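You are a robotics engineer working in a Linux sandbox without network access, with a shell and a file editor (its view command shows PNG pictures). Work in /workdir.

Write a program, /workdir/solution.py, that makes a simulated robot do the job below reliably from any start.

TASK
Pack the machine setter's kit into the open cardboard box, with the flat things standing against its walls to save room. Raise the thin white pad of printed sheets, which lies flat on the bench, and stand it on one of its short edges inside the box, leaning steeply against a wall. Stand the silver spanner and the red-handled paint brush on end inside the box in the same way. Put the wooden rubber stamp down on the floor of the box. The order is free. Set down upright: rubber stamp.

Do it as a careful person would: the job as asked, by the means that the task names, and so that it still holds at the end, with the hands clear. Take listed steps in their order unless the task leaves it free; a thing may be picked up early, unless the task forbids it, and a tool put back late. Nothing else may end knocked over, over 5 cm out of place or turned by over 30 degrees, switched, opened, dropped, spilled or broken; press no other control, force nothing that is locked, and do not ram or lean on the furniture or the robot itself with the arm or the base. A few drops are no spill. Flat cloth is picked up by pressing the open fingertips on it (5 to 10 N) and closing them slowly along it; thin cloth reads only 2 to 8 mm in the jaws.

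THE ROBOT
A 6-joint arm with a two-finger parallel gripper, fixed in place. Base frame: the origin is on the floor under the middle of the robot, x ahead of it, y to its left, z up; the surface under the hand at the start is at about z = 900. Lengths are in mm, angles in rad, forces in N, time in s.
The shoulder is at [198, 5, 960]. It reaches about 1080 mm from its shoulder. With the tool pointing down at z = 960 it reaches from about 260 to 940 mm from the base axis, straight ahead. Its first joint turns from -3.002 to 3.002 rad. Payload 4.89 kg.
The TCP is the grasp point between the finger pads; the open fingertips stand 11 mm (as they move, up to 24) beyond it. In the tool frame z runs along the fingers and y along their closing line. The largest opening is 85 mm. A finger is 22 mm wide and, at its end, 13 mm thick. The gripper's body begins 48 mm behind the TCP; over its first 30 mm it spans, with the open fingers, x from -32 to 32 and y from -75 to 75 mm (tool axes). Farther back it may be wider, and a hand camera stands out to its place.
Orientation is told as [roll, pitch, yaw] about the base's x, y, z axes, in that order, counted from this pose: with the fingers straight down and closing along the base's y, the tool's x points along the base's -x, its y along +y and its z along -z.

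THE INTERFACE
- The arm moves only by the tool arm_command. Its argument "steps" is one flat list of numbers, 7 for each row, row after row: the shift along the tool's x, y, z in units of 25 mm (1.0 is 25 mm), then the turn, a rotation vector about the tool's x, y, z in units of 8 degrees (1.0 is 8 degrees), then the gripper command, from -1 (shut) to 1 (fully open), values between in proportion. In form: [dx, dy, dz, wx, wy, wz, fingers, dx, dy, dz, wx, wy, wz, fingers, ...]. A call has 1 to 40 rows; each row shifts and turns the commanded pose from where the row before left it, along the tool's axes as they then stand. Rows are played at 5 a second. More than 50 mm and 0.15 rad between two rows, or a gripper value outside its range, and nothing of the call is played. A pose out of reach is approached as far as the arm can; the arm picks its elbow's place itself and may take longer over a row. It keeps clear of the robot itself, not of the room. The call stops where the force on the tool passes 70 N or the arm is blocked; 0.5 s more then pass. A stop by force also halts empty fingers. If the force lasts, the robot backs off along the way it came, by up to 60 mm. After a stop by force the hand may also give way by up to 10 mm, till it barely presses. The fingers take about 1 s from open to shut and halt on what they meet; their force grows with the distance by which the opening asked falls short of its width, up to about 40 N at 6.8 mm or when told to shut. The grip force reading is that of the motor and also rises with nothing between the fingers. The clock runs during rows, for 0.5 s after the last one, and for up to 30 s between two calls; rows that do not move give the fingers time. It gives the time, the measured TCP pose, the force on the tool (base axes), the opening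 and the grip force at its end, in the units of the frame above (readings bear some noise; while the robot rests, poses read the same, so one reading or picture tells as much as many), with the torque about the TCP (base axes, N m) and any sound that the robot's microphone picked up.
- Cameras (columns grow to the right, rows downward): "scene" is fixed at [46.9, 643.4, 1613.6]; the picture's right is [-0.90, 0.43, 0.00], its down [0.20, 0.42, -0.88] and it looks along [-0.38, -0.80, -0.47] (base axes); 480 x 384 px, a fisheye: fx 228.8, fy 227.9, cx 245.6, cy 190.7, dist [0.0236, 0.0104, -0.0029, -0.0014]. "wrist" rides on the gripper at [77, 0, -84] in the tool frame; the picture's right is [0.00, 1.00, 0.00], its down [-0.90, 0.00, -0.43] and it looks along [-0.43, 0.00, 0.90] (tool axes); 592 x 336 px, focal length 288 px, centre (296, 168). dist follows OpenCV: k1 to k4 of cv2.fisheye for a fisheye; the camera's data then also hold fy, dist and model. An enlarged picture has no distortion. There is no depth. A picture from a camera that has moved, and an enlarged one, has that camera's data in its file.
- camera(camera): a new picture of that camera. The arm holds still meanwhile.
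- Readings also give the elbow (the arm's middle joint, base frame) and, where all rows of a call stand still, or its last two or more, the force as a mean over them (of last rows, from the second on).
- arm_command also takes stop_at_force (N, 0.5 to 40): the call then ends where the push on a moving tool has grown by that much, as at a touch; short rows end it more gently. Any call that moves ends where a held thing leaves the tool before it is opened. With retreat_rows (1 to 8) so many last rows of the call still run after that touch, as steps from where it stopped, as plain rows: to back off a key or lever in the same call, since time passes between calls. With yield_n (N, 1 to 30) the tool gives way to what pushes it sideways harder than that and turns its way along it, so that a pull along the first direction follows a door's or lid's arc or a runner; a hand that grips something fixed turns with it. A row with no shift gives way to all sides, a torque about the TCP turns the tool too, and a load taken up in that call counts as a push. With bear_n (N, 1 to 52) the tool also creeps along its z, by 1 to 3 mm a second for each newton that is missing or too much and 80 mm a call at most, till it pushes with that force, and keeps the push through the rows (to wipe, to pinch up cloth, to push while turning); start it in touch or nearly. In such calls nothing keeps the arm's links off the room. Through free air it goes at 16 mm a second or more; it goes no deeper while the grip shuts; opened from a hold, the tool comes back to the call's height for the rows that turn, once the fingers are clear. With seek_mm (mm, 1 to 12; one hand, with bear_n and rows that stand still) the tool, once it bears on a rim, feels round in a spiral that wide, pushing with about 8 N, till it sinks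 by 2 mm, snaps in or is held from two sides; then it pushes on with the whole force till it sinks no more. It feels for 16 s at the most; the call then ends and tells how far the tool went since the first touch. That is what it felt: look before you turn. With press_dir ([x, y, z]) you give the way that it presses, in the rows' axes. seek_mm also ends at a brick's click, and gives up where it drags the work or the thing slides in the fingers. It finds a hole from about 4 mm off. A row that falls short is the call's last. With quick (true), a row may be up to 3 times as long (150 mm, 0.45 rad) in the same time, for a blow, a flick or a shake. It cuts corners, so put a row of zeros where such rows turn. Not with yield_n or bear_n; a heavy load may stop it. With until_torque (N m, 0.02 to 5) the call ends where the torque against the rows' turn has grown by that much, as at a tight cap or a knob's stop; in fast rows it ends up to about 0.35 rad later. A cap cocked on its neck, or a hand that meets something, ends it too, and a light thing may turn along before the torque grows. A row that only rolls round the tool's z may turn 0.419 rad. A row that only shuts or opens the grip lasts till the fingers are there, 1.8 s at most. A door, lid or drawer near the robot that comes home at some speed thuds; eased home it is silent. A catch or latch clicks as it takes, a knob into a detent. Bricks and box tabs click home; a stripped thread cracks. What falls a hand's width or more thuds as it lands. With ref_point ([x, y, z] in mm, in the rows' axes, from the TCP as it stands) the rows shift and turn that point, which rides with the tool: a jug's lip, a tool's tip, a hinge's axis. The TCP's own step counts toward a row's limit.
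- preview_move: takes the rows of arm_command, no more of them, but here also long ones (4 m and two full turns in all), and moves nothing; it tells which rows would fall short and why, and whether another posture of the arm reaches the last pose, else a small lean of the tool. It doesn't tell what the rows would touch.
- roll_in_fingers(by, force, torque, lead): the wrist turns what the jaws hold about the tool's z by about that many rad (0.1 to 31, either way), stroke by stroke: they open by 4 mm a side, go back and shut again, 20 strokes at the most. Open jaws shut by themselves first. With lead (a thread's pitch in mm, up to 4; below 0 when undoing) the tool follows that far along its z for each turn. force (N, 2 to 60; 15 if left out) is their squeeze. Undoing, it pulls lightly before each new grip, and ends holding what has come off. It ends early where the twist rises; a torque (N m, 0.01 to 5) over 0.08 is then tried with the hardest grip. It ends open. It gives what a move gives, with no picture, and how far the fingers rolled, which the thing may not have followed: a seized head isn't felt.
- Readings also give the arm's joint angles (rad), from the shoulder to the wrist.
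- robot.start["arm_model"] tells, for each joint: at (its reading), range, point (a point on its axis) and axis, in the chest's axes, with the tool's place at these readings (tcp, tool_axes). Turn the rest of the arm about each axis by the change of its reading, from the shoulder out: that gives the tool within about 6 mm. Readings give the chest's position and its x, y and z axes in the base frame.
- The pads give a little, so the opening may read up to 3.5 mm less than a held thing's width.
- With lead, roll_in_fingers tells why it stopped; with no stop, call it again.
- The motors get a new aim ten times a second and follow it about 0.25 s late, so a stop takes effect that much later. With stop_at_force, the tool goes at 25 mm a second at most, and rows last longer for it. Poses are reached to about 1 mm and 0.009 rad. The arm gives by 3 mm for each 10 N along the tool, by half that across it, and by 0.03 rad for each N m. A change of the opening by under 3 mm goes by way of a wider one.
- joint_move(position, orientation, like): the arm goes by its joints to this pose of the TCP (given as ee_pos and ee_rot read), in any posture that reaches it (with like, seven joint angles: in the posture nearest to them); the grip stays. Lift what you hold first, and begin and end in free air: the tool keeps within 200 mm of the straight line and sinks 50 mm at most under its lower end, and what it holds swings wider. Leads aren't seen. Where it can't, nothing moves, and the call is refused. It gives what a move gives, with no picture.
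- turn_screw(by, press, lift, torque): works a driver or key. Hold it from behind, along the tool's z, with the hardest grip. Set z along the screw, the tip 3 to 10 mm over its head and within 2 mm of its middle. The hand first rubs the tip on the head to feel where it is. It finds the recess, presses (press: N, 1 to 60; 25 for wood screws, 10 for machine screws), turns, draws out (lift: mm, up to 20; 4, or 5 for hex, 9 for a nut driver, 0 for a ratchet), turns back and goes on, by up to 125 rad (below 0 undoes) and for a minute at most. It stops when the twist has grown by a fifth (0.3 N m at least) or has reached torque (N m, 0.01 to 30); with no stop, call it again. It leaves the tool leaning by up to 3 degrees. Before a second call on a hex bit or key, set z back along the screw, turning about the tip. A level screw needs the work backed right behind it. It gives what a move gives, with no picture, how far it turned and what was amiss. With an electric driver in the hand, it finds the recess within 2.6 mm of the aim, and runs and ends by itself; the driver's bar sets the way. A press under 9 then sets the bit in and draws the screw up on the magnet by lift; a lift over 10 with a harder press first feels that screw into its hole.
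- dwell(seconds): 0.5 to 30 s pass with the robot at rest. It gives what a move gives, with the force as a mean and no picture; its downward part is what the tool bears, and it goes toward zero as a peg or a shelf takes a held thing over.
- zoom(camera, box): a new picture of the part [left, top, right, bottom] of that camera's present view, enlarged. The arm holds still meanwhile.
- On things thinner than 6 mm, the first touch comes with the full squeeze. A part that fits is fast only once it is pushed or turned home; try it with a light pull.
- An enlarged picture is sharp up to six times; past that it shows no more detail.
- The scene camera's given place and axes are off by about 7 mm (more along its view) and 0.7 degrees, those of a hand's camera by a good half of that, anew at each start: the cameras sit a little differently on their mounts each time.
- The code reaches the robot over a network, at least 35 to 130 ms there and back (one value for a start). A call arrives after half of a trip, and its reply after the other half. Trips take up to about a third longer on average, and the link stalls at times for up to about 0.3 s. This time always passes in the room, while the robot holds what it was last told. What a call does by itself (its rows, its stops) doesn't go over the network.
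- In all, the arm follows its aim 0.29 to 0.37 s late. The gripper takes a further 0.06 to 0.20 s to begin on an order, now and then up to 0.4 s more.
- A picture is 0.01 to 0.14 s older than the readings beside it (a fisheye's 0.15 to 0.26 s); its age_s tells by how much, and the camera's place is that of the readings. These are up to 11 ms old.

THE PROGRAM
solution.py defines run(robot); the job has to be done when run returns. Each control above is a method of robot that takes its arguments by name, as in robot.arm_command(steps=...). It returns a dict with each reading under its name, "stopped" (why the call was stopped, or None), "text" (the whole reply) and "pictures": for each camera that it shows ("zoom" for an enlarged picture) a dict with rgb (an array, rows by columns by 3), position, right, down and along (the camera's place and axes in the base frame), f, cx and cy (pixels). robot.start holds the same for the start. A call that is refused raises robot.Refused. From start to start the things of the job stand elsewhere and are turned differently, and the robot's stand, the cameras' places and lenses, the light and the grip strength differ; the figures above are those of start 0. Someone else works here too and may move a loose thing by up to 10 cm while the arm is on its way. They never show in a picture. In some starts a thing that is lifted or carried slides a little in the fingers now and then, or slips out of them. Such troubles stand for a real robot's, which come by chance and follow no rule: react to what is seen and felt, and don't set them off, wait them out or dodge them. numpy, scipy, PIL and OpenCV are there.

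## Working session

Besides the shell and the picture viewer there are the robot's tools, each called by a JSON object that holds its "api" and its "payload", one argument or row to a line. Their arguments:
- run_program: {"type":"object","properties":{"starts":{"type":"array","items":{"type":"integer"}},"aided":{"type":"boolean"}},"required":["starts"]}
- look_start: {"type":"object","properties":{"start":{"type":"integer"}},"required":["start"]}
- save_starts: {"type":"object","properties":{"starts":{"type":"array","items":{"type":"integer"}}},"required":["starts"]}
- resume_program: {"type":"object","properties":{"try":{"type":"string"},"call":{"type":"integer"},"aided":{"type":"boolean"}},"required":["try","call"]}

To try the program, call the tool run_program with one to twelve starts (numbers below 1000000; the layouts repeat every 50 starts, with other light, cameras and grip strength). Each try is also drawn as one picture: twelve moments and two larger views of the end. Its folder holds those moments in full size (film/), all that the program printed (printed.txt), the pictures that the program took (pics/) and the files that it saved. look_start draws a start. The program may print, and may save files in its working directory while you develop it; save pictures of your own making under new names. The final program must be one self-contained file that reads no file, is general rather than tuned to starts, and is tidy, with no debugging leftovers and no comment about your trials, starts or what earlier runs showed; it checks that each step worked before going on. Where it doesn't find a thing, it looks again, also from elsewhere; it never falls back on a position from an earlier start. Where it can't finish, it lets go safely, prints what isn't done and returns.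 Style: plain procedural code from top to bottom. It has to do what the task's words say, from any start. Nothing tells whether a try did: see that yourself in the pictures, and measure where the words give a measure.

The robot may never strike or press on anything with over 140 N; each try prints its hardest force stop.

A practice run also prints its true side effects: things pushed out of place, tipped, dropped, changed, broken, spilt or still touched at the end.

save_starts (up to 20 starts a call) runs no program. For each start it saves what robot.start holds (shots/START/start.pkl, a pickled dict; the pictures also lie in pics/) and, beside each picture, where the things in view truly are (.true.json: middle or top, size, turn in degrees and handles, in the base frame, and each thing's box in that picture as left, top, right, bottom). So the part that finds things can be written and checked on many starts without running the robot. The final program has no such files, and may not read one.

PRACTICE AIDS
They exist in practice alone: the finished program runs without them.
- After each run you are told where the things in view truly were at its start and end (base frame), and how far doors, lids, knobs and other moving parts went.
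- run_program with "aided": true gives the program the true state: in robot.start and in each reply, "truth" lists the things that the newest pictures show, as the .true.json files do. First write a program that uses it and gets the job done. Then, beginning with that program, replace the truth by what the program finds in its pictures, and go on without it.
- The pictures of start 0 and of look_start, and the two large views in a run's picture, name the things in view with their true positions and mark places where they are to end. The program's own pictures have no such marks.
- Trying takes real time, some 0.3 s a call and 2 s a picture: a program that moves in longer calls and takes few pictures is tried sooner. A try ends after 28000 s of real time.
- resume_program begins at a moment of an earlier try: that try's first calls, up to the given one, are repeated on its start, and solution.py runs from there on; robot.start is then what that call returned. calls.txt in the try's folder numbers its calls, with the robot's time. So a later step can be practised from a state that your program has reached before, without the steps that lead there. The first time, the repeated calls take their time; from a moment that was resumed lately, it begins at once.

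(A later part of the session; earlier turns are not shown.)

```bash
cd /workdir/src; cat d_3act.py
```

```text
# ---------------------------------------------------------------- handling

def touch_down(goal, level):
    """Bring the fingertips down on a surface; tells how far over the expected level they came to rest."""
    if not creep(shifted(goal, 4 * EZ)):
        feel_down(9)
    log("touch", lowest_tip(job.tool, job.width) - level)
    return lowest_tip(job.tool, job.width) - level


def rise(by):
    """Go straight up by as much of this as the arm can."""
    tops = [shifted(job.aim, height * EZ) for height in np.linspace(by, by / 4, 4)]
    for top in [top for top in tops if joints_for(top[None]) is not None][:1] * 2:
        if play(line([job.aim, top], 15)[1:]) is None:
            break
    check_hold()


def hover(name, way_for, gap):
    """Bring the tool to the start of a way that depends on a thing's pose; tells whether that is still there."""
    job.gap = gap
    travel(way_for(job.things[name])[0])
    if in_box(job.things[name]):
        return True
    if not look_again(name):
        return False
    over = way_for(job.things[name])[0]
    (go if apart(over, job.aim) < 40 else travel)(over)
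    return True


def under_fingers(name):
    """Whether a thing lies where the fingertips expect it; a place that was in doubt before has been seen to."""
    last = job.things[name]
    T = spot(name, [snap()], last, (60, 60), 0.08, 0.7)
    if bad_luck(job.tool) or T is not None and np.linalg.norm(T[:3, 3] - last[:3, 3]) < 16 and abs(T[:3, 0] @ last[:3, 0]) > 0.98:
        return True
    job.failed.append(job.tool)
    return False


def slide(name, plan):
    """Slide a flat thing along the bench under the fingertips."""
    if not hover(name, lambda T: approach(T, plan.press), plan.gap):
        return
    start = job.things[name]
    high = touch_down(start @ plan.press, lowest_tip(start @ plan.press, plan.gap))
    if (-7 if name == "spanner" else -3) < high < 14 and under_fingers(name):
        push = dict(bear_n=12, press_dir=list(-job.aim[2, :3]))
        play([job.aim] * 4, **push)
        poses = line([start] + plan.way[1:], 10, 0.05)[1:] @ plan.press
        for part in np.array_split(poses, len(poses) // 40 + 1):
            part[:, 2, 3] = job.aim[2, 3]
            if play(part, **dict(push, press_dir=list(-job.aim[2, :3]))):
                break
        job.things[name] = job.tool @ np.linalg.inv(plan.press)
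    rise(12)
    rise(120)
    look_again(name)


def draw(name, way):
    """Draw a thing along the floor of the box under the fingertips, with a light touch."""
    job.gap = SHUT
    travel(shifted(way[0], 225 * EZ))
    job.failed.append(way[0])
    if -9 < touch_down(way[0], lowest_tip(way[0], SHUT)) < 20:
        end = shifted(way[1], job.aim[:3, 3] - way[0][:3, 3])
        play(line([job.aim, job.aim, end], 3)[1:], bear_n=3, press_dir=list(-job.aim[2, :3]))
    rise(225)
    search(name)


def prop(name, way):
    """Push the foot of a leaning thing toward the wall."""
    job.gap = SHUT
    travel(shifted(way[0], 225 * EZ))
    if not creep(way[0], force=3):
        creep(way[1], force=4, step=3)
        go(way[0], step=10)
    else:
        job.failed.append(way[0])
    rise(225)
    search(name)


def shift_box(way):
    """Slide the box under the fingertips, which press on its floor."""
    job.gap, job.box_shifted = 40, True
    travel(way[0])
    if abs(touch_down(way[1], FLOOR_Z)) < 5:
        play([job.aim] * 4, bear_n=12)
        play(line([job.aim, shifted(job.aim, way[2][:3, 3] - way[1][:3, 3])], 4)[1:], bear_n=12)
    rise(225)
    find_box()


def hold(name, grip):
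    job.held, job.held_width, job.grip, job.first_grip = name, job.width, grip, grip
    job.packed.discard(name)
    log("held", name)


def take(name, grasp):
    """Grip the stamp, the spanner or the brush and lift it; tells whether it is in the hand."""
    gap, width = open_for(name, grasp, in_box(job.things[name])), grip_width(name, grasp)
    if not hover(name, lambda T: approach(T, grasp), gap):
        return False
    T = job.things[name]
    way, ground = approach(T, grasp), ground_under(T)
    if len(way) > 2 and creep(way[1]):
        there = False
    elif name == "stamp" or lowest_tip(way[-1], gap) > ground + 4:
        there = not creep(way[-1]) or apart(job.tool, way[-1]) < 6
    else:
        high = touch_down(way[-1], ground)
        there, T = -3 < high < 8, shifted(T, high * (high > 3) * EZ)
        go(shifted(job.aim, (0.7 - (tip_z(width) - tip_z(gap)) * job.aim[2, 2]) * EZ))
    if there:
        set_gap(SHUT, 8)
        log("shut", job.width, width)
    if not there or abs(job.width - width) > 6:
        log("miss", there, job.tool[2, 3] - way[-1][2, 3], job.reply["ft_force"])
        job.failed.append(way[-1])
        set_gap(gap)
        go(*[tool for tool in way[::-1] if tool[2, 3] > job.aim[2, 3] + 3] or way[:1], step=12)
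        look_again(name)
        return False
    hold(name, np.linalg.inv(job.tool) @ T)
    go(way[1] if len(way) > 2 else shifted(job.aim, 15 * EZ), step=5)
    go(way[0], step=12)
    return True


def pinch(plan):
    """Pinch the pad's overhanging end and lift it; tells whether it is in the hand."""
    if not hover("pad", lambda T: plan.way, PINCH_GAP):
        return False
    blocked = creep(plan.way[1], plan.way[2], force=6)
    if not blocked:
        go(*plan.way[3:], step=6)
        set_gap(SHUT, 4)
        log("shut", job.width, 6)
    if blocked or abs(job.width - SIZE["pad"][2]) > 3:
        job.failed.append(plan.way[2])
        set_gap(PINCH_GAP, 6)
        go(*plan.way[:2][::-1] if blocked else plan.way[::-1], step=10)
        search("pad")
        return False
    hold("pad", plan.grip)
    job.pinch = plan
    go(*plan.lift[1:], step=10)
    return True


def set_down(name):
    """Put the held thing back on the bench; if it has pivoted in the fingers, the bench turns it back."""
    if name == "pad":
        travel(job.pinch.lift[-1])
        go(*job.pinch.lift[::-1], step=10)
        let_go(job.things[name], PINCH_GAP)
        go(*job.pinch.way[::-1], step=8)
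        return
    plan = plan_set_down(name, job.first_grip) or plan_set_down(name, job.first_grip, False)
    if plan is None:
        raise Setback(f"the bench has no room for the {name}")
    travel(plan.way[0])
    if not creep(shifted(plan.way[1], 8 * EZ), force=3 if name == "stamp" else 8):
        feel_down(25, 2.0 if name == "stamp" else 4.0)
    if name != "stamp":
        go(shifted(job.aim, 0.7 * EZ))
    let_go(plan.rest, plan.gap, 6)
    rise(HOVER)


def let_go(rest, gap, pace=3.0):
    job.things[job.held], job.held = rest, None
    set_gap(gap, pace)


def check_grip(view, doubt=1):
    """See how the spanner or the brush now sits in the fingers; tells whether it has moved there."""
    likeness, grip = grip_seen(view, doubt)
    log("grip", likeness, job.dbg, apart(grip, job.grip), view)
    moved = likeness > SURE["held"] and apart(grip, job.grip) > 7 * doubt
    if moved:
        job.grip = grip
    return moved


def line_up(name):
    """Carry the held thing to the mouth of the box; returns the plan and pictures that show the rim."""
    for first in (True, False):
        plan = plan_place(name, job.grip, 10) or plan_place(name, job.grip, 3)
        if plan is None:
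            raise Setback(f"the box has no room for the {name}")
        travel(plan.way[0])
        views = [snap()]
        log("over", views[0])
        if name not in SLANT:
            return plan, views
        if not (first and check_grip(views[0])):
            creep(shifted(plan.way[0], -100 * EZ), force=3)
            return plan, views + [snap()]


def lower(name, plan, view):
    """Lower the held thing to the floor of the box; tells whether it stands there as planned."""
    low = plan.way[-1]
    if name in SLANT and check_grip(view, 2):
        return False
    touched = creep(*plan.way[1:-1], shifted(low, 8 * EZ), force=3) or feel_down(22, 2.0)
    high = job.tool[2, 3] - low[2, 3]
    log("floor", touched, high)
    if not touched or high > 30:
        return False
    if name in SLANT:
        job.grip = job.grip @ pose(-high * (job.tool @ job.grip)[2, 0] * EX)
        check_grip(snap(), 2)
        length = (job.tool @ job.grip)[:3, 0]
        return abs(np.sign(length[2]) * length @ plan.out - np.sin(LEAN)) < 0.13
    return True


def put_in(name):
    """Carry the held thing into the box and leave it there."""
    if name in SLANT:
        check_grip(snap())
    for _ in range(4):
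        plan, views = line_up(name)
        in_place = box_in_place(views)
        if in_place and lower(name, plan, views[-1]):
            break
        go(*[T for T in plan.way[::-1] if T[2, 3] > job.aim[2, 3]], step=12)
        if not in_place:
            find_box()
    else:
        raise Setback(f"the {name} did not come to stand on the floor of the box")
    job.packed.add(name)
    if name == "stamp":
        let_go(plan.rest, 55)
        go(plan.way[0])
    elif name == "pad":
        foot = job.tool[:3, 3] + job.tool[:3, 2] * (FLOOR_Z + 1 - job.tool[2, 3]) / job.tool[2, 2]
        foot[2] = FLOOR_Z
        let_go(plan.rest, PAD_GAP)
        poses = tip_over(foot, plan.out, plan.side)
        go(*poses[1:-1], step=5)
        go(poses[-1])
    else:
        let_go(plan.rest, plan.gap)
        go(shifted(job.aim, plan.away[1][:3, 3] - plan.away[0][:3, 3]), step=10)
        go(plan.away[2])
    check_box()


def advance(name):
    """Make one move toward getting a thing into the box."""
    if name in job.lost:
        return search(name)
    kind, plan = next_move(name) or (None, None)
    log("move", name, kind)
    if kind in ("slide", "draw", "prop"):
        {"slide": slide, "draw": draw, "prop": prop}[kind](name, plan)
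    elif kind is not None:
        if pinch(plan) if kind == "pinch" else take(name, plan):
            (set_down if kind == "shift" else put_in)(name)
    elif stands_well(name, job.things[name]):
        job.packed.add(name)
    elif (in_box(job.things[name]) or not box_has_room(name)) and (unpack := plan_unpack(name)) is not None:
        log("move", unpack[0], "unpack")
        if take(*unpack):
            set_down(unpack[0])
    elif name != "pad" and not in_box(job.things[name]) and not job.box_shifted and (way := plan_box_shift(name)) is not None:
        log("move", "box", "shift")
        shift_box(way)
    else:
        if not in_box(job.things[name]):
            map_bench(fresh_views())
        job.lost.add(name)
        raise Setback(f"the hand has no room to take the {name}")


def free_hand():
    """After a setback: raise the hand and set down what it still holds, if need be right below."""
    for _ in range(3):
        try:
            rise(60 if job.held else 100)
            return set_down(job.held) if job.held else None
        except Setback as setback:
            log("setback", "free", str(setback))
    if job.held:
        name, middle = job.held, (job.tool @ job.grip)[:3, 3]
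        if play(line([job.aim, shifted(job.aim, (BENCH_Z - middle[2]) * EZ)], 5)[1:], stop_at_force=3):
            let_go(job.tool @ job.grip, job.width + 14)
            job.lost.add(name)
            rise(150)


def pack_all():
    """Work on the things in their order; first on those that lie in the box, last on those that gave trouble."""
    moves, setbacks, troubles = dict.fromkeys(ORDER, 0), dict.fromkeys(ORDER, 0), {}
    while not job.held:
        todo = [name for name in ORDER if name not in job.packed and moves[name] < MOST_MOVES and setbacks[name] < 4]
        strays = sorted(set(todo) & boxed_things(), key=lambda name: (setbacks[name], moves[name] // 4, -job.things[name][2, 3]))
        if not todo:
            break
        name = strays[0] if strays else min(todo, key=setbacks.get)
        moves[name] += 1
        try:
            advance(name)
        except Setback as setback:
            log("setback", name, str(setback))
            troubles[name] = setback
            setbacks[name] += not isinstance(setback, Slip)
            free_hand()
    return troubles


def run(robot):
    job.__dict__.update(robot=robot, camera_fix=np.eye(4), calibrated=False, cast=0, gap=OPEN, held=None, things={},
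                        packed=set(), lost=set(), failed=[], fits={}, pad_place=None, box_shifted=False, dice=np.random.default_rng(1))
    note(robot.start)
    job.aim = job.tool
    try:
        survey()
        job.lost = set(SIZE) - set(job.things)
        find_box()
        troubles = pack_all()
    except (Setback, robot.Refused) as setback:
        troubles = dict.fromkeys(ORDER, setback)
    for name in ORDER:
        if name not in job.packed:
            print(f"Not done: the {name} is not packed ({troubles.get(name, 'no move got it there')}).")
    log("END", job.packed)
```

```bash
cd /workdir/src; cat a_head.py
```

```text
"""Pack the machine setter's kit into the open cardboard box.

The hand camera surveys the bench, calibrates itself and maps what stands about. The stamp is set on
the floor of the box. Spanner and brush are gripped at a slant, turned on end and leant on a wall.
The pad is too wide for the jaws, so it is slid over the bench's edge, pinched there and leant too.

Lengths are in mm and angles in rad. A pose is a 4 x 4 matrix in the base frame. A thing's frame has
its origin in its middle and x along its length; z points up while it rests as it does on the bench.
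"""
from itertools import combinations, islice, product
from types import SimpleNamespace

import cv2
import numpy as np
from scipy import ndimage
from scipy.optimize import least_squares, minimize
from scipy.spatial import cKDTree
from scipy.spatial.transform import Rotation

EX, EY, EZ = np.eye(3)
DEG = np.pi / 180

# The robot.
TOOL_DOWN = np.diag([-1.0, 1.0, -1.0])
ARM_BASE = np.array([60.0, 0.0, 960.0])
UPPER_ARM, FOREARM, SIDE_STEP, WRIST_LINK, HAND_LENGTH = 425.0, 392.0, 134.0, 100.0, 242.0
JOINT_LOW = np.array([-2.6, -0.6, 0.3, -1.05, 0.35, -3.02])
JOINT_HIGH = np.array([2.6, 1.85, 2.76, 4.65, 2.79, 3.02])
CAMERA_MOUNT = np.array([[0, -0.9027, -0.4303, 77], [1, 0, 0, 0], [0, -0.4303, 0.9027, -85], [0, 0, 0, 1]])
MAST_HEAD = np.array([-63.0, -198.0, 1530.0])
SHUT, OPEN = 0.0, 85.0

# The bench, the box and the kit.
BENCH_Z, FLOOR_Z, RIM_Z = 900.0, 906.0, 1100.0
BOX_HALF = np.array([130.5, 100.5])
RIM_HALF = BOX_HALF + 7
BOX_SKIRT = 28.0
BOX_SHIFT = 38.0
BACK_DEPTH = 440.0
SIZE = {"stamp": (62, 32, 78), "spanner": (174, 30, 9), "brush": (220, 51, 17), "pad": (148, 105, 6)}
KNOB_Z, KNOB_RADIUS = 22.0, 16.0

# How things are held: the end that will stand on the floor, the place of the grip, and a cost.
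HOLDS = {"spanner": ((1, -48, 0), (-1, 30, 10)), "brush": ((1, -72, 0), (-1, 35, 10))}
SLANT = {"spanner": 47, "brush": 42}
BALANCE = {"spanner": (0, -25, 25), "brush": (28, -38, -70)}
ORDER = ("stamp", "brush", "pad", "spanner")
MOST_MOVES = 24
HOVER = 70.0
LEAN, STEEP = 14 * DEG, 66 * DEG
PRESS_GAP, PINCH_GAP, PINCH = 72.0, 44.0, 28 * DEG
PAD_GAP, PAD_FOOT, PAD_TILT = 15.0, 46.0, 15 * DEG

# Pictures are laid out on a plane in cells of this size, and each cell is rated for these traits.
CELL = 1.5
TRAITS = ("seen", "red", "warm", "pale", "busy", "dark", "vivid", "spine", "ink", "shade")

FACE_Z = {"spanner": 4, "brush": 13, "pad": 6}
SURE = {"box": 0.4, "stamp": 0.66, "spanner": 0.56, "brush": 0.55, "pad": 0.55, "held": 0.3, "packed": 0.3,
        "rim": 0.25}
SURE_IN_BOX = {"stamp": 0.6, "spanner": 0.5, "brush": 0.45, "pad": 0.58}

job = SimpleNamespace()


class Setback(Exception):
    """A step did not work; the thing in hand has to be looked for and tackled afresh."""


class Slip(Setback):
    """The fingers have lost what they held."""


# ---------------------------------------------------------------- geometry

def unit(v):
    return v / np.linalg.norm(v, axis=-1, keepdims=True)


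def heading(angle):
    return np.array([np.cos(angle), np.sin(angle), 0.0])


def wrap(angle):
    return (angle + np.pi) % (2 * np.pi) - np.pi


def turn(axis, angle):
    """Rotation matrices about a unit axis, for one angle or many."""
    k = np.cross(np.eye(3), axis)
    angle = np.asarray(angle, float)[..., None, None]
    return np.eye(3) + np.sin(angle) * k + (1 - np.cos(angle)) * (k @ k)


def pose(place, axes=np.eye(3)):
    place = np.asarray(place, float)
    T = np.zeros(np.broadcast_shapes(place.shape[:-1], axes.shape[:-2]) + (4, 4))
    T[..., :3, :3], T[..., :3, 3], T[..., 3, 3] = axes, place, 1
    return T


def flat_pose(x, y, z, yaw):
    return pose([x, y, z], turn(EZ, yaw))


def yaw_of(T):
    return np.arctan2(T[1, 0], T[0, 0])


def shifted(T, by):
    return pose(by) @ T


def placed(T, points):
    """Points given in the frame T, told in the base frame."""
    return np.asarray(points, float) @ np.swapaxes(T[..., :3, :3], -1, -2) + T[..., None, :3, 3]


def within(T, points):
    """Points given in the base frame, told in the frame T."""
    return (np.asarray(points, float) - T[:3, 3]) @ T[:3, :3]


def tool_axes(z, y):
    z = unit(z)
    y = unit(y - z * (y @ z))
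    return np.column_stack([np.cross(y, z), y, z])


def tool_at(point, local, axes):
    """The pose with these axes that puts its point `local` on `point`."""
    return pose(point - axes @ np.asarray(local, float), axes)


def line(stations, step=15.0, swing=0.08):
    """Poses along straight legs through the stations, the first one included."""
    poses = [stations[0][None]]
    for a, b in zip(stations, stations[1:]):
        shift = b[:3, 3] - a[:3, 3]
        spin = Rotation.from_matrix(a[:3, :3].T @ b[:3, :3]).as_rotvec()
        count = int(max(np.linalg.norm(shift) / step, np.linalg.norm(spin) / swing)) + 1
        t = np.linspace(0, 1, count + 1)[1:, None]
        poses.append(pose(a[:3, 3] + t * shift, a[:3, :3] @ Rotation.from_rotvec(t * spin).as_matrix()))
    return np.concatenate(poses)


# ---------------------------------------------------------------- the arm and its room

def arm_frames(Q):
    """For rows of joint angles: the tool's poses, and the arm's corner points from shoulder to wrist."""
    base = turn(EZ, Q[:, 0])
    upper = base @ turn(EY, Q[:, 1])
    fore = base @ turn(EY, Q[:, 1] + Q[:, 2])
    wrist = base @ turn(EY, Q[:, 1] + Q[:, 2] - Q[:, 3])
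    side = base[..., 1]
    shoulder = ARM_BASE + SIDE_STEP * side
    elbow = ARM_BASE + UPPER_ARM * upper[..., 2]
    cuff = elbow + FOREARM * fore[..., 2]
    centre = cuff + SIDE_STEP * side + WRIST_LINK * wrist[..., 0]
    axes = wrist @ turn(EX, np.pi / 2 - Q[:, 4]) @ TOOL_DOWN @ turn(EZ, Q[:, 5])
    corners = [shoulder, elbow + SIDE_STEP * side, elbow, cuff, cuff + SIDE_STEP * side, centre]
    return pose(centre + HAND_LENGTH * axes[..., 2], axes), np.stack(corners, 1)


def joints_for(poses):
    """Joint angles for rows of tool poses, elbow up; None if one of them is out of reach."""
    centre = poses[:, :3, 3] - HAND_LENGTH * poses[:, :3, 2] - ARM_BASE
    radius = np.hypot(centre[:, 0], centre[:, 1])
    if radius.min() < SIDE_STEP + 90:
        return None
    q1 = np.arctan2(centre[:, 1], centre[:, 0]) - np.arcsin(SIDE_STEP / radius)
    axes = turn(EZ, -q1) @ poses[:, :3, :3]
    q5 = np.arccos(np.clip(axes[:, 1, 2], -1, 1))
    pitch = np.arctan2(-axes[:, 0, 2], -axes[:, 2, 2])
    out = np.sqrt(radius ** 2 - SIDE_STEP ** 2) - WRIST_LINK * np.cos(pitch)
    up = centre[:, 2] + WRIST_LINK * np.sin(pitch)
    bend = (out ** 2 + up ** 2 - UPPER_ARM ** 2 - FOREARM ** 2) / (2 * UPPER_ARM * FOREARM)
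    if np.abs(bend).max() > 1:
        return None
    q3 = np.arccos(bend)
    q2 = np.arctan2(out, up) - np.arctan2(FOREARM * np.sin(q3), UPPER_ARM + FOREARM * bend)
    roll = TOOL_DOWN @ turn(EX, q5 - np.pi / 2) @ turn(EY, -pitch) @ axes
    q6 = np.unwrap(np.arctan2(roll[:, 1, 0], roll[:, 0, 0]))
    Q = np.column_stack([q1, q2, q3, q2 + q3 - pitch, q5, q6])
    return Q if np.all((Q > JOINT_LOW) & (Q < JOINT_HIGH)) else None


def tip_z(gap):
    """How far the fingertips stand beyond the TCP at this opening."""
    return np.sqrt(57.5 ** 2 - (gap / 2 - 5.5) ** 2) - 33.3


def finger_balls(gap):
    return np.array([(x, side * (gap / 2 + 6.5), tip_z(gap) - back, 7)
                     for x, side, back in product((-4.5, 4.5), (-1, 1), (7, 19, 32))])


def hand_balls(gap):
    """Balls (x, y, z, radius) in the tool frame that fill the hand behind its fingers."""
    balls = [(0, 0, -110, 42), (0, 0, -140, 42), (0, 0, -180, 44), (0, 0, -220, 48), (0, 0, -255, 50),
             (82, 0, -97, 22), (55, 0, -115, 12)]
    for side in (-1, 1):
        balls += [(0, side * 63, z, 13) for z in (-44, -58, -72, -86)]
        balls += [(0, side * (gap / 2 + 20), tip_z(gap) - 50, 12), (0, side * 20, -80, 32),
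                  (0, side * (gap / 2 + 5), tip_z(gap) - 54, 19)]
    return np.array(balls, float)


def half_width(name, x):
    """Half the width of a flat thing at x along its length."""
    if name == "pad":
        return SIZE["pad"][1] / 2 + 0 * x
    if name == "spanner":
        return np.interp(x, [-87, -84, -80, -76.5, -72, -66, 40, 59, 65, 73, 80, 87],
                         [0, 7, 10, 10.5, 9.5, 6.3, 6.3, 8, 12.5, 14.5, 13, 7])
    return np.interp(x, [-110, -105, -96, -82, -62, -38, -27, -8, 14, 52, 110],
                     [0, 8, 12.5, 14.8, 12.8, 9.5, 11, 19, 24.5, 24.5, 25.5])


def thing_balls(name):
    """Balls (x, y, z, radius) in a thing's own frame that fill it."""
    length, _, height = SIZE[name]
    if name == "stamp":
        base = [(x, y, -29, 10) for x in (-22, -7, 7, 22) for y in (-6.5, 6.5)]
        return np.array(base + [(0, 0, -8, 10), (0, 0, 6, 11), (0, 0, KNOB_Z, KNOB_RADIUS)], float)
    radius = height / 2
    balls = []
    for x in np.linspace(radius - length / 2, length / 2 - radius, 13):
        half = max(half_width(name, x) - radius, 0)
        balls += [(x, y, 0, radius) for y in np.linspace(-half, half, int(half / 8) + 2)]
    return np.array(balls)


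def moved_balls(T, balls):
    return np.column_stack([placed(T, balls[:, :3]), balls[:, 3]])


def outside(*overshoots):
    """Signed distance from a block, given how far a point lies beyond each of its faces."""
    overshoots = np.array(np.broadcast_arrays(*overshoots))
    return np.linalg.norm(np.maximum(overshoots, 0), axis=0) + np.minimum(overshoots.max(0), 0)


def from_bench(points):
    """Distance from the bench and from the handles on its front."""
    depth, z = within(job.bench, points)[..., 0], points[..., 2]
    return np.minimum(outside(-depth, z - BENCH_Z), outside(-depth - 30, z - BENCH_Z + 45))


def from_mast(points):
    """Distance from the mast behind the arm and from the housing on top of it."""
    offset = points - MAST_HEAD
    return np.minimum(np.linalg.norm(offset[..., :2], axis=-1) - 20, np.linalg.norm(offset, axis=-1) - 118)


def from_box(points):
    """Distance from the box's walls with their turned-down flaps."""
    beyond = np.abs(within(job.box, points)[..., :2]) - BOX_HALF
    skirt = np.interp(points[..., 2:], [RIM_Z - 100, RIM_Z], [BOX_SKIRT, 8])
    return outside(-np.max(beyond, -1), outside(*np.moveaxis(beyond - skirt, -1, 0)), points[..., 2] - RIM_Z)


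def from_others(points, but):
    """Distance from the mapped clutter, the unmapped back of the bench and the kit but one thing."""
    depth, along = np.moveaxis(within(job.bench, points)[..., :2], -1, 0)
    distance = BACK_DEPTH - depth
    for name, T in job.things.items():
        there = within(job.bench, T[:3, 3])
        nook = np.minimum(there[0] + 130 - depth, 220 - np.abs(along - there[1]))
        distance = np.maximum(distance, np.minimum(nook, 1250 - points[..., 2]))
    distance = np.minimum(distance, job.clutter.query(points, distance_upper_bound=110)[0])
    for name, T in job.things.items():
        if name != but:
            balls = moved_balls(T, thing_balls(name))
            gaps, nearest = cKDTree(balls[:, :3]).query(points)
            distance = np.minimum(distance, gaps - balls[nearest, 3])
    return distance


def link_balls(corners):
    """The middles and radii of balls that fill the arm's links, for rows of its corner points."""
    shoulder, outer, elbow, cuff, wrist, centre = np.moveaxis(corners, 1, 0)
    side = (outer - elbow) / SIDE_STEP
    ridge = 35 * side + 33 * np.cross(side, unit(outer - shoulder))
    links = [(shoulder, outer, 10, 54, 54), (outer, elbow, 4, 60, 60), (elbow, cuff, 10, 58, 48), (cuff, wrist, 4, 61, 44),
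             (wrist + 0.24 * (wrist - centre), centre, 4, 46, 45), (shoulder + ridge, outer + ridge, 14, 30, 30)]
    return (np.concatenate([np.linspace(a, b, count, axis=1) for a, b, count, *_ in links], 1),
            np.concatenate([np.linspace(first, last, count) for *_, count, first, last in links]))


def room_at(Q, gap, name=None, grip=None, touching=False):
    """Least free space about the arm for each row of joint angles.

    name is the thing being worked on and grip its pose in the tool, if it moves with the hand.
    With touching, the fingers and that thing are meant to come close to the bench and the box.
    """
    poses, corners = arm_frames(Q)
    links, link_radii = link_balls(corners)
    tips = finger_balls(gap)
    if grip is not None:
        tips = np.vstack([tips, moved_balls(grip, thing_balls(name))])
    balls = np.vstack([tips, hand_balls(gap)])
    points = np.concatenate([placed(poses, balls[:, :3]), links], 1)
    fixed = np.minimum(from_bench(points), from_box(points))
    if touching:
        fixed[:, :len(tips)] = np.inf
    room = np.min([fixed, from_mast(points), from_others(points, name)], 0) - np.concatenate([balls[:, 3], link_radii])
    front = np.nonzero(balls[:, 2] > -150)[0]
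    from_links = np.linalg.norm(points[:, front, None] - links[:, None, :24], axis=-1).min(-1)
    return np.minimum(room.min(1), (from_links - balls[front, 3] - 55).min(1))


def room_along(stations, gap, name=None, grip=None, touching=False):
    """Least free space on straight legs through the stations; minus infinity if out of reach."""
    Q = joints_for(line(stations))
    return -np.inf if Q is None else room_at(Q, gap, name, grip, touching).min()


def best_plan(plans, least=3.0, enough=22.0):
    """Of (cost, legs, plan) the plan with the best balance of cost and room, or None.

    legs holds the arguments of room_along for each stretch that has to be free.
    """
    best, best_worth = None, -np.inf
    for cost, legs, plan in sorted(plans, key=lambda entry: entry[0]):
        if enough - cost <= best_worth:
            break
        room = enough
        for leg in legs:
            room = min(room, room_along(*leg))
            if room < least or room - cost <= best_worth:
                break
        else:
            best, best_worth = plan, room - cost
    return best


# ---------------------------------------------------------------- moving

def note(reply):
    axes = Rotation.from_euler("xyz", reply["ee_rot"]).as_matrix() @ TOOL_DOWN
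    job.tool = pose(reply["ee_pos"], axes)
    job.joints = np.delete(np.array(reply["joint angles"], float), 2)
    job.width = reply["grip_width"]
    job.reply = reply


def play(poses, gaps=None, **options):
    """Send one row for each pose; returns why the arm stopped early, or None."""
    gaps = [job.gap] * len(poses) if gaps is None else gaps
    for first in range(0, len(poses), 40):
        steps = []
        for T, job.gap in zip(poses[first:first + 40], gaps[first:first + 40]):
            change = np.linalg.inv(job.aim) @ T
            spin = Rotation.from_matrix(change[:3, :3]).as_rotvec()
            steps += [*(change[:3, 3] / 25), *(spin / (8 * DEG)), np.clip(2 * job.gap / OPEN - 1, -1, 1)]
            job.aim = T
        try:
            reply = job.robot.arm_command(steps=[float(value) for value in steps], **options)
        except job.robot.Refused as refusal:
            job.aim = job.tool
            raise Setback(f"a move was refused: {refusal}") from None
        note(reply)
        stopped = reply["stopped"] or ("out of reach" if "out of reach" in reply["text"] else None)
        if stopped or "bear_n" in options or np.linalg.norm(job.aim[:3, 3] - job.tool[:3, 3]) > 12:
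            job.aim = job.tool
        if stopped:
            return stopped
    return None


def check_hold():
    """If the fingers have lost what they held, note over which place that was."""
    if job.held and job.width < 0.4 * job.held_width:
        name, job.held = job.held, None
        job.things[name] = flat_pose(*(job.tool @ job.grip)[:2, 3], BENCH_Z + SIZE[name][2] / 2, 0)
        job.lost.add(name)
        raise Slip(f"the {name} slipped out of the fingers")


def play_through(poses, **options):
    stopped = play(poses, **options)
    check_hold()
    if stopped:
        raise Setback(f"the arm was stopped: {stopped}")


def go(*stations, step=25.0, **options):
    """Move straight through the stations, by `step` mm a row."""
    play_through(line([job.aim, *stations], step, min(0.12, step / 200))[1:], **options)


def set_gap(gap, pace=17.0):
    """Open or shut the fingers by `pace` mm a row."""
    gaps = np.linspace(job.width, gap, int(abs(gap - job.width) / pace) + 2)[1:].tolist() + [gap] * 3
    play([job.aim] * len(gaps), gaps)


def creep(*stations, force=4.0, step=5.0):
    """Move slowly through the stations till something is touched; tells whether that happened."""
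    stopped = play(line([job.aim, *stations], step)[1:], stop_at_force=force)
    check_hold()
    return stopped is not None


def feel_down(limit, force=2.5):
    """Sink very slowly by up to `limit` mm; tells whether something was touched."""
    return creep(shifted(job.aim, -limit * EZ), force=force, step=1.0)


def joint_path(corners):
    """Joint angles along straight legs in joint space, close enough together to be rows."""
    path = [corners[0][None]]
    for a, b in zip(corners, corners[1:]):
        probe = arm_frames(np.linspace(a, b, 9))[0]
        shift = np.linalg.norm(np.diff(probe[:, :3, 3], axis=0), axis=1).max()
        spin = Rotation.from_matrix(np.swapaxes(probe[:-1, :3, :3], 1, 2) @ probe[1:, :3, :3]).magnitude().max()
        path.append(np.linspace(a, b, int(8 * max(shift / 32, spin / 0.12)) + 2)[1:])
    return np.concatenate(path)


def clear_path(path, distance):
    """Whether the arm keeps its distance from everything along a path; it may be closer at the ends."""
    load = (job.width, job.held, job.grip if job.held else None)
    way = np.cumsum(np.linalg.norm(np.diff(path, axis=0, prepend=path[:1]), axis=1))
    first, last = room_at(path[[0, -1]], *load) - 2
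    margin = np.minimum(np.minimum(first + 40 * way, last + 40 * (way[-1] - way)), distance)
    return all(np.all(room_at(path[::every], *load) >= margin[::every]) for every in (5, 1))


def low_routes(start, end):
    """Routes that carry a thing low along the front of the bench, and raise and turn it late."""
    ends = arm_frames(np.array([start, end]))[0]
    middles = (ends @ job.grip)[:, :3, 3]
    first, last = within(job.bench, middles)[:, 1]
    for share, depth, higher in product((0, 0.25, 0.45, 0.6, 0.75), (110, 170, 230), (0, 60)):
        place = placed(job.bench, [[depth, first + share * (last - first), 0]])[0]
        corners = []
        for T, middle, rise_by in zip(ends, middles, (higher, -higher)):
            swing = np.diff([np.arctan2(*(point - ARM_BASE)[1::-1]) for point in (middle, place)])[0]
            corners.append(joints_for(flat_pose(*place[:2], middle[2] + rise_by, swing) @ shifted(T, -middle)[None]))
        if all(corner is not None for corner in corners):
            yield [start, corners[0][0], corners[1][0], end]


def route_costs(routes):
    """How long routes are; with a thing in the hand, stretches count the more the worse a fall there would be."""
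    shares = np.linspace(0, 1, 8)[:, None]
    Q = np.concatenate([routes[:, i, None] * (1 - shares) + routes[:, i + 1, None] * shares for i in range(3)], 1)
    lengths = np.linalg.norm(np.diff(Q, axis=1) * [2, 1.5, 1, 1, 1, 1], axis=2)
    if not job.held:
        return lengths.sum(1)
    middles = (arm_frames(Q[:, 1:].reshape(-1, 6))[0] @ job.grip)[:, :3, 3]
    depth, _, height = within(job.bench, middles).T
    off_bench = np.interp(depth - height / 3, [-150, 0, 60], [12, 4, 0]) + np.interp(depth + height / 6, [260, 380], [0, 3])
    over_box = np.interp((np.abs(within(job.box, middles)[:, :2]) - BOX_HALF).max(1), [0, 110], [2, 0])
    from_tall = job.clutter.query(middles * [1, 1, 0] + (BENCH_Z + 80) * EZ, distance_upper_bound=120)[0]
    harm = (0.3 + height / 300) * (1 + over_box) + off_bench + np.interp(from_tall, [30, 120], [3, 0]) * (over_box < 2)
    return (lengths * harm.reshape(lengths.shape)).sum(1)


def first_clear(routes, distance):
    """The cheapest of these routes on which the arm keeps its distance, or None."""
    routes = routes[np.argsort(route_costs(routes))]
    return next((route for route in routes if clear_path(joint_path(route), distance)), None)


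def improved(route, distance):
    """A cheaper route than this one, found by shifting its corners at random."""
    for spread in np.geomspace(0.3, 0.04, 10):
        routes = np.repeat(route[None], 120, 0)
        routes[:, 1:3] += job.dice.normal(0, spread, (120, 2, 6)) * (job.dice.uniform(size=(120, 2, 6)) < 0.5)
        routes[:, 1:3] = np.clip(routes[:, 1:3], JOINT_LOW, JOINT_HIGH)
        better = first_clear(np.concatenate([routes[route_costs(routes) < route_costs(route[None])], [route]]), distance)
        route = route if better is None else better
    return route


def route_to(goal):
    """A free path in joint space to a tool pose, direct or by way of other postures; None if there is none."""
    start, end = job.joints, joints_for(goal[None])[0]
    routes = [np.linspace(start, end, 4)] + (list(low_routes(start, end)) if job.held else [])
    for tuck, rise_by, first, last in product((0.4, 0.7, 1.0), (-0.5, -0.25, 0, 0.25), (0, 0.15), (0.85, 1)):
        corners = start + np.outer((first, last), end - start) + [0, -tuck, tuck - rise_by, -rise_by, 0, 0]
        routes.append([start, *np.clip(corners, JOINT_LOW, JOINT_HIGH), end])
    for spread in np.linspace(0.05, 0.7, 500):
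        shares = np.sort(job.dice.uniform(0, 1, (2, 1)), 0) + job.dice.normal(0, spread / 2, (2, 6))
        bulge = job.dice.normal(0, spread, (job.dice.integers(1, 3), 6)) * [0.3, 0.6, 0.6, 0.8, 0.5, 0.3]
        corners = start + np.clip(shares, 0, 1) * (end - start) + bulge
        routes.append([start, *np.clip(corners, JOINT_LOW, JOINT_HIGH), end])
    for distance in (22, 12, 4):
        route = first_clear(np.array(routes), distance)
        if route is not None:
            return joint_path(improved(route, distance) if job.held else route)
    return None


def path_poses(path, goal):
    return np.concatenate([line([job.aim, *arm_frames(path[1:])[0]], 45, 0.14)[1:], [goal]])


def travel(goal):
    """Go to a tool pose through free air, rising first if there is no way from here."""
    if joints_for(goal[None]) is None:
        raise Setback("a place is out of the arm's reach")
    for _ in range(5):
        path = route_to(goal)
        if path is not None:
            stopped = play(path_poses(path, goal))
            check_hold()
            if stopped is None:
                return
            if stopped == "out of reach":
                continue
            raise Setback(f"the arm was stopped: {stopped}")
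        higher = shifted(job.aim, 60 * EZ)
        if joints_for(higher[None]) is None or creep(higher, force=8):
            break
    raise Setback("there is no free way for the arm")
```

```bash
cd /workdir/src; sed -n 1,300p d_2plan.py
```

```text
# ---------------------------------------------------------------- planning

def slanted(toward, tilt, camera_up=True):
    """Tool axes that lean `tilt` from straight down toward a level direction, with the fingers level."""
    side = np.cross(EZ, toward)
    return tool_axes(toward * np.sin(tilt) - EZ * np.cos(tilt), -side if camera_up else side)


def side_grasp(name, at, end, tilt, camera_up):
    """The tool's pose in the frame of the spanner or the brush, its fingertips astride it on the bench."""
    corner = [-11 if camera_up else 11, 0, tip_z(2 * half_width(name, at) + 25)]
    return tool_at(np.array([at, 0, -SIZE[name][2] / 2]), corner, slanted(end * EX, tilt * DEG, camera_up))


def holding_places(name, T):
    """Where fingers from above can hold a thing in the box: (cost, point, closing direction), in its frame."""
    if name == "spanner":
        return [(abs(x) / 6, x * EX, EY) for x in (0, -25, 25, -45, 45)]
    if name == "brush":
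        return [(cost, x * EX, EY) for cost, x in ((0, 28), (6, -38), (10, -70))]
    if T[2, 2] > 0.9:
        return [(0, KNOB_Z * EZ, heading(angle)) for angle in np.arange(4) * np.pi / 4]
    places = [(0, KNOB_Z * EZ, unit(np.cross(T[2, :3], EZ))), (3, -28 * EZ, EX)]
    places += [(3, x * EX - 28 * EZ, across) for x, across in product((-22, 22), (EY, EZ)) if x * T[2, 0] > -5]
    return [place for place in places if abs(T[2, :3] @ place[2]) < 0.45]


def steep_grasps(name, T):
    """Ways to take a thing from above, between the walls of the box: (cost, kind, tool pose in its frame)."""
    for (cost, point, across), side in product(holding_places(name, T), (1, -1)):
        rolls = (0, 12, -12, 22, -22) if point[2] == KNOB_Z else (0,)
        across = side * across if name == "stamp" else unit(np.cross(T[2, :3], side * EX))
        down = unit(across * (across @ T[2, :3]) - T[2, :3])
        for pitch, roll in product((0, 12, -12, 24, -24, 34, -34), rolls):
            grasp = pose(point, tool_axes(down, across) @ turn(EX, roll * DEG) @ turn(EY, pitch * DEG))
            gap = open_for(name, grasp, True)
            grasp = grasp @ pose((9 - tip_z(gap)) * EZ)
            short = max(ground_under(T) + 1.5 * (name == "stamp") - lowest_tip(T @ grasp, gap), 0)
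            yield cost + abs(pitch) / 8 + abs(roll) / 2 + short / 2 * (name == "stamp"), None, shifted(grasp, short * T[2, :3])


def grasps(name, for_box):
    """Ways to grip a thing, to put it into the box or just to shift it: (cost, kind, tool pose in its frame)."""
    if name == "stamp":
        tilts = (0, 18, 30) if for_box else (0, 20, 32, 42, 52, 62, 75, 90, 105)
        for tilt, azimuth, beyond in product(tilts, np.arange(24) * np.pi / 12, (-1, 14)):
            askew = abs(np.sin(azimuth))
            grasp = tool_at(KNOB_Z * EZ, [0, 0, beyond], slanted(heading(azimuth), tilt * DEG))
            yield tilt / 6 + 3 * askew + (beyond + 1) / 5, (tilt, round(askew)), grasp
    elif for_box:
        for (end, at, cost), more in product(HOLDS[name], (0, -7, 6)):
            yield cost + abs(more) / 2, (end, more), side_grasp(name, at, end, SLANT[name] + more, True)
    else:
        for (rank, at), end, tilt in product(enumerate(BALANCE[name]), (1, -1), (0, 15, 30)):
            yield 5 * rank + tilt / 5, None, side_grasp(name, at - end * 11 * (tilt == 0), end, tilt, True)


def on_base(grasp):
    """Whether a grasp takes the stamp by its base and not by its knob."""
    return grasp[2, 3] < -12


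def grip_width(name, grasp):
    """How wide a thing is between the fingers of a tool that has this pose in its frame."""
    if name != "stamp":
        return 2 * half_width(name, placed(grasp, [[0, 0, 10]])[0, 0])
    return np.array([62, 32, 21])[np.abs(grasp[:3, 1]).argmax()] if on_base(grasp) else 2 * KNOB_RADIUS


def open_for(name, grasp, tight=False):
    return grip_width(name, grasp) + (18 if tight else 30 if name == "stamp" else 25)


def ground_under(T):
    return FLOOR_Z if in_box(T) else BENCH_Z


def approach(T, grasp):
    """The tool's way down to a grasp; in the box the last of it runs along the fingers."""
    tool = T @ grasp
    near = tool @ pose(-22 * EZ)
    return [shifted(near, 205 * EZ), near, tool] if in_box(T) else [shifted(tool, HOVER * EZ), tool]


def clear_of_walls(tool, gap, margin):
    balls = np.vstack([finger_balls(gap), hand_balls(gap)])
    return np.min(from_box(placed(tool, balls[:, :3])) - balls[:, 3]) > margin


def clear_of_thing(name, grasp, gap):
    """Whether the open hand keeps off the thing that it is to grip."""
    balls, hand = thing_balls(name), np.vstack([finger_balls(gap), hand_balls(gap)])
    distances = np.linalg.norm(placed(grasp, hand[:, :3])[:, None] - balls[:, :3], axis=-1)
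    return np.min(distances - hand[:, 3:] - balls[:, 3]) > 0


def lowest_tip(tool, gap):
    """The height of the lowest corner of the fingertips."""
    return placed(tool, block((-11, 11), (-gap / 2, gap / 2), [tip_z(gap)]))[:, 2].min()


def detour(goal):
    """A cost for not staying where the tool already is."""
    return min(apart(goal, job.aim) / 20, 8)


def wall_spots(name):
    """Free places at the foot of the walls: (outward direction, point, whether the wall is a long one, offset)."""
    for wall in range(4):
        out = heading(yaw_of(job.box) + wall * np.pi / 2)
        along, middle = np.cross(EZ, out), job.box[:3, 3] + out * BOX_HALF[wall % 2] + (FLOOR_Z - BENCH_Z) * EZ
        others = [moved_balls(job.things[other], thing_balls(other)) for other in job.packed - {"stamp", name}]
        taken = [(ball[:3] - middle) @ along for balls in others for ball in balls if (middle - ball[:3]) @ out < 35]
        for offset in (0, 15, -15, 30, -30, 42, -42) if wall % 2 else (0, 12, -12):
            if all(abs(offset - place) > SIZE[name][1] / 2 + 10 for place in taken):
                yield out, middle + offset * along, wall % 2 == 1, offset


def leaning(name, foot, out, lean, end=1, face=1):
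    """The pose of a thing that stands on its `end` with its lower edge at `foot`, leaning outward."""
    up, inward = EZ * np.cos(lean) + out * np.sin(lean), EZ * np.sin(lean) - out * np.cos(lean)
    axes = np.column_stack([-end * up, np.cross(face * inward, -end * up), face * inward])
    return pose(foot + up * SIZE[name][0] / 2 + inward * SIZE[name][2] / 2, axes)


def plan_stand(grip, least):
    """Where to set the stamp down: tool poses from over the box to the floor."""
    plans = []
    for x, y, yaw in product((0, 20, -20, 40, -40), (0, 15, -15), np.arange(24) * np.pi / 12):
        T = job.box @ flat_pose(x, y, FLOOR_Z - BENCH_Z + SIZE["stamp"][2] / 2, yaw)
        low = T @ np.linalg.inv(grip)
        way = [shifted(low, 225 * EZ), low]
        cost = abs(x) / 8 + abs(y) / 3 + 6 * abs(np.sin(yaw)) + detour(way[0])
        plans.append((cost, [(way, 55, "stamp", grip, True)], SimpleNamespace(way=way, rest=T)))
    return best_plan(plans, least)


def plan_lean(name, grip, least):
    """Where to lean the spanner or the brush: tool poses from over the box to the wall, and away again."""
    end = np.sign(grip[:3, 0] @ grip[:3, 3])
    reach = min(SIZE[name][0] * np.sin(LEAN), (RIM_Z - FLOOR_Z) * np.tan(LEAN))
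    gap = grip_width(name, np.linalg.inv(grip)) + 14
    plans = []
    for (out, point, long_wall, offset), stand_off in product(wall_spots(name), (2.5, 8, 14)):
        low = leaning(name, point - out * (reach + stand_off), out, LEAN, end) @ np.linalg.inv(grip)
        rest = leaning(name, point - out * (reach + stand_off), out, LEAN + stand_off / 170, end)
        clear = -out * (14 if SIZE[name][0] < RIM_Z - FLOOR_Z else 5)
        way = [shifted(low, 225 * EZ + clear), shifted(low, 20 * EZ + clear), shifted(low, 9 * EZ), low]
        back = shifted(low, -28 * low[:3, 2])
        away = [low, back, shifted(back, 130 * EZ)]
        cost = abs(offset) / 10 + (0 if long_wall else 4) + stand_off + crowding(name, point) + detour(way[0])
        plans.append((cost, [(way, gap, name, grip, True), (away, gap, name, None, True)],
                      SimpleNamespace(way=way, away=away, gap=gap, rest=rest, out=out)))
    return best_plan(plans, least)


def crowding(name, point):
    """A cost for standing near what already leans in the box, or where the pad is to lean."""
    places = [job.things[other] for other in job.packed - {"stamp"}]
    if name != "pad" and "pad" not in job.packed and job.pad_place is not None:
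        places.append(job.box @ job.pad_place)
    return sum(max(0, 110 - np.linalg.norm(T[:2, 3] - point[:2])) / 3 for T in places)


def tip_over(foot, out, side):
    """Tool poses in which the inner finger tips the pad from leaning inward to past upright, and withdraws."""
    poses = []
    for share in np.linspace(0, 1, 8):
        lean, tilt = PAD_TILT - share * (PAD_TILT + 5 * DEG), PAD_TILT + share * 5 * DEG
        tip = foot - 3 * out + (EZ * np.cos(lean) - out * np.sin(lean)) * (122 + 13 * share)
        axes = tool_axes(out * np.sin(tilt) - EZ * np.cos(tilt), side * out)
        poses.append(tool_at(tip, [0, -side * PAD_GAP / 2, tip_z(PAD_GAP)], axes))
    return poses + [shifted(poses[-1], 25 * EZ), shifted(poses[-1], 130 * EZ)]


def plan_pad(grip, least):
    """Where to lean the pad; for the last stretch it is tilted away from the wall, which leaves room for the hand."""
    plans = []
    for (out, point, long_wall, offset), side in product(wall_spots("pad"), (1, -1)):
        foot = point - PAD_FOOT * out
        axes = tool_axes(out * np.sin(PAD_TILT) - EZ * np.cos(PAD_TILT), side * out)
        low = tool_at(foot + EZ, placed(grip, [[SIZE["pad"][0] / 2, 0, 0]])[0], axes)
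        high = pose(foot, turn(np.cross(EZ, out), PAD_TILT + 8 * DEG)) @ shifted(low, -foot)
        way = [shifted(high, 225 * EZ), shifted(high, 95 * EZ), shifted(low, 20 * EZ), low]
        rest = leaning("pad", foot + 3 * out, out, np.arcsin((PAD_FOOT - 3) / SIZE["pad"][0]))
        cost = abs(offset) / 10 + (6 if long_wall else 0) + crowding("pad", point) + detour(way[0])
        legs = [(way, PAD_GAP, "pad", grip, True), (tip_over(foot, out, side), PAD_GAP, "pad", None, True)]
        plans.append((cost, legs, SimpleNamespace(way=way, rest=rest, out=out, side=side)))
    return best_plan(plans, least)


def plan_place(name, grip, least):
    if name == "stamp":
        return plan_stand(grip, least)
    return plan_pad(grip, least) if name == "pad" else plan_lean(name, grip, least)


def fits_box(name, kind, grip, least):
    """Whether the box has a place for a thing that is held in this kind of grip."""
    key = (name, kind, np.clip(least, 4, 7))
    if key not in job.fits:
        job.fits[key] = plan_place(name, grip, key[2]) is not None
    return job.fits[key]


def box_has_room(name):
    if name == "pad":
        return fits_box(name, None, pad_grip(1), 4)
    return any(fits_box(name, kind, np.linalg.inv(grasp), 4) for _, kind, grasp in grasps(name, True))


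def bad_luck(tool):
    """A cost for trying again what has not worked."""
    return sum(20 for failed in job.failed if apart(failed, tool) < 20)


def best_grasp(name, T, choices, least):
    """Of these (cost, kind, tool pose in the thing's frame) the best (kind, pose) for a thing at T, or None."""
    plans, boxed = [], in_box(T)
    margin = min(least, 4) if boxed and not stands_well(name, T) else -1
    for cost, kind, grasp in choices:
        gap, tool = open_for(name, grasp, boxed), T @ grasp
        if name == "stamp" and lowest_tip(tool, gap) < ground_under(T) + 1:
            continue
        if name == "stamp" and (boxed or on_base(grasp)) and not clear_of_thing(name, grasp, gap):
            continue
        if clear_of_walls(tool, gap, margin):
            legs = [(approach(T, grasp), gap, name, None, True)]
            plans.append((cost + bad_luck(tool), legs, (kind, grasp)))
    return best_plan(plans, least)


def plan_grasp(name, T, least, dearest=np.inf, for_box=True):
    """The best tool pose, in the thing's frame, that can take it at T and, with for_box, also put it there."""
    choices = steep_grasps(name, T) if in_box(T) and not for_box else grasps(name, for_box)
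    choices = [choice for choice in choices if choice[0] <= dearest]
    if name == "stamp" and T[2, 2] < 0.5 and not for_box and not in_box(T):
        choices += [(cost + 25, kind, grasp) for cost, kind, grasp in steep_grasps(name, T) if on_base(grasp)]
    while (best := best_grasp(name, T, choices, least)) is not None:
        if not for_box or fits_box(name, best[0], np.linalg.inv(best[1]), least):
            return best[1]
        choices = [choice for choice in choices if choice[1] != best[0]]
    return None


def plan_set_down(name, grip, choosy=True):
    """Where on the bench to put a held thing, if choosy so that it can be taken well from there.

    A stamp that lay in the box or is held by its base is put down as it lay, and stood up with the next grip.
    """
    gap, T = min(open_for(name, np.linalg.inv(grip)), OPEN), job.things[name]
    lying = name == "stamp" and T[2, 2] < 0.5 and (in_box(T) or on_base(np.linalg.inv(grip)))
    for _, goal in open_places(name):
        if lying:
            goal = pose([*goal[:2, 3], T[2, 3] - ground_under(T) + BENCH_Z], goal[:3, :3] @ T[:3, :3])
        low = goal @ np.linalg.inv(grip)
        way = [shifted(low, 1.5 * HOVER * EZ), low]
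        if free_place(name, goal) and room_along(way, gap, name, grip, True) > 9:
            choices = (choice for choice in grasps(name, not lying) if choice[0] <= (15 if lying else 5))
            choices = (choice for choice in choices if job.fits.get((name, choice[1], 7), True))
            if not choosy or best_grasp(name, goal, choices, 12) is not None:
                return SimpleNamespace(way=way, gap=gap, rest=goal)
    return None


def presses(name, gap):
    """Ways to put both fingertips on a flat thing: (cost, tool pose in the thing's frame)."""
    top = 1.0 if name == "spanner" else SIZE[name][2] / 2
    spots = [(0, 0)] if gap else product((0, -30, 30, -55, 55), (0, -30, 30))
    azimuths = np.arange(0, 360, 90 if gap else 45) * DEG
    for spot, azimuth, tilt, camera_up in product(spots, azimuths, (0, 15, 28, 42), (True, False)):
        x, y = (np.add(spot, np.outer((-1, 1), heading(azimuth + np.pi / 2)[:2]) * (gap / 2 + 4))).T
        if (tilt or camera_up) and np.all(np.abs(y) < half_width(name, x)):
            edge = 0 if tilt == 0 else -11 if camera_up else 11
            press = tool_at(np.array([*spot, top]), [edge, 0, tip_z(gap)], slanted(heading(azimuth), tilt * DEG, camera_up))
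            yield tilt / 4 + np.hypot(*spot) / 8 + (0 if camera_up else 8), press


def free_presses(name, gap, least):
    """The cheapest presses for which the hand has room where the thing lies."""
    T = job.things[name]
    free = ((cost, press) for cost, press in sorted(presses(name, gap), key=lambda entry: entry[0])
            if room_along([T @ press, shifted(T @ press, HOVER * EZ)], gap, name, None, True) >= least)
    return list(islice(free, 12))


def pinch_way(T, side, dip, aside):
    """Tool poses that bring the jaws, pointing `dip` below level, round the pad's free end and raise it into line."""
    along = unit(T[:3, 0] * [1, 1, 0])
    z, up = along * np.cos(dip) - EZ * np.sin(dip), along * np.sin(dip) + EZ * np.cos(dip)
    axes, length = tool_axes(z, side * up), SIZE["pad"][0]
    far_end = T[:3, 3] + T[:3, 0] * length / 2 - 3 * EZ + aside * axes[:, 0]
    poses, first = [], np.arcsin(-T[2, 0])
    for share, slope in zip(np.linspace(0, 1, 6), np.linspace(first, max(first, dip - 5.5 * DEG), 6)):
        near_end = far_end - length * (along * np.cos(slope) - EZ * np.sin(slope))
        poses.append(tool_at(near_end, [0, side * (5 * (1 - share) - PINCH_GAP / 2), tip_z(PINCH_GAP) - 28], axes))
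    back = shifted(poses[0], -45 * z)
    return [shifted(back, (150 if in_box(T) else 90) * EZ), back] + poses
```

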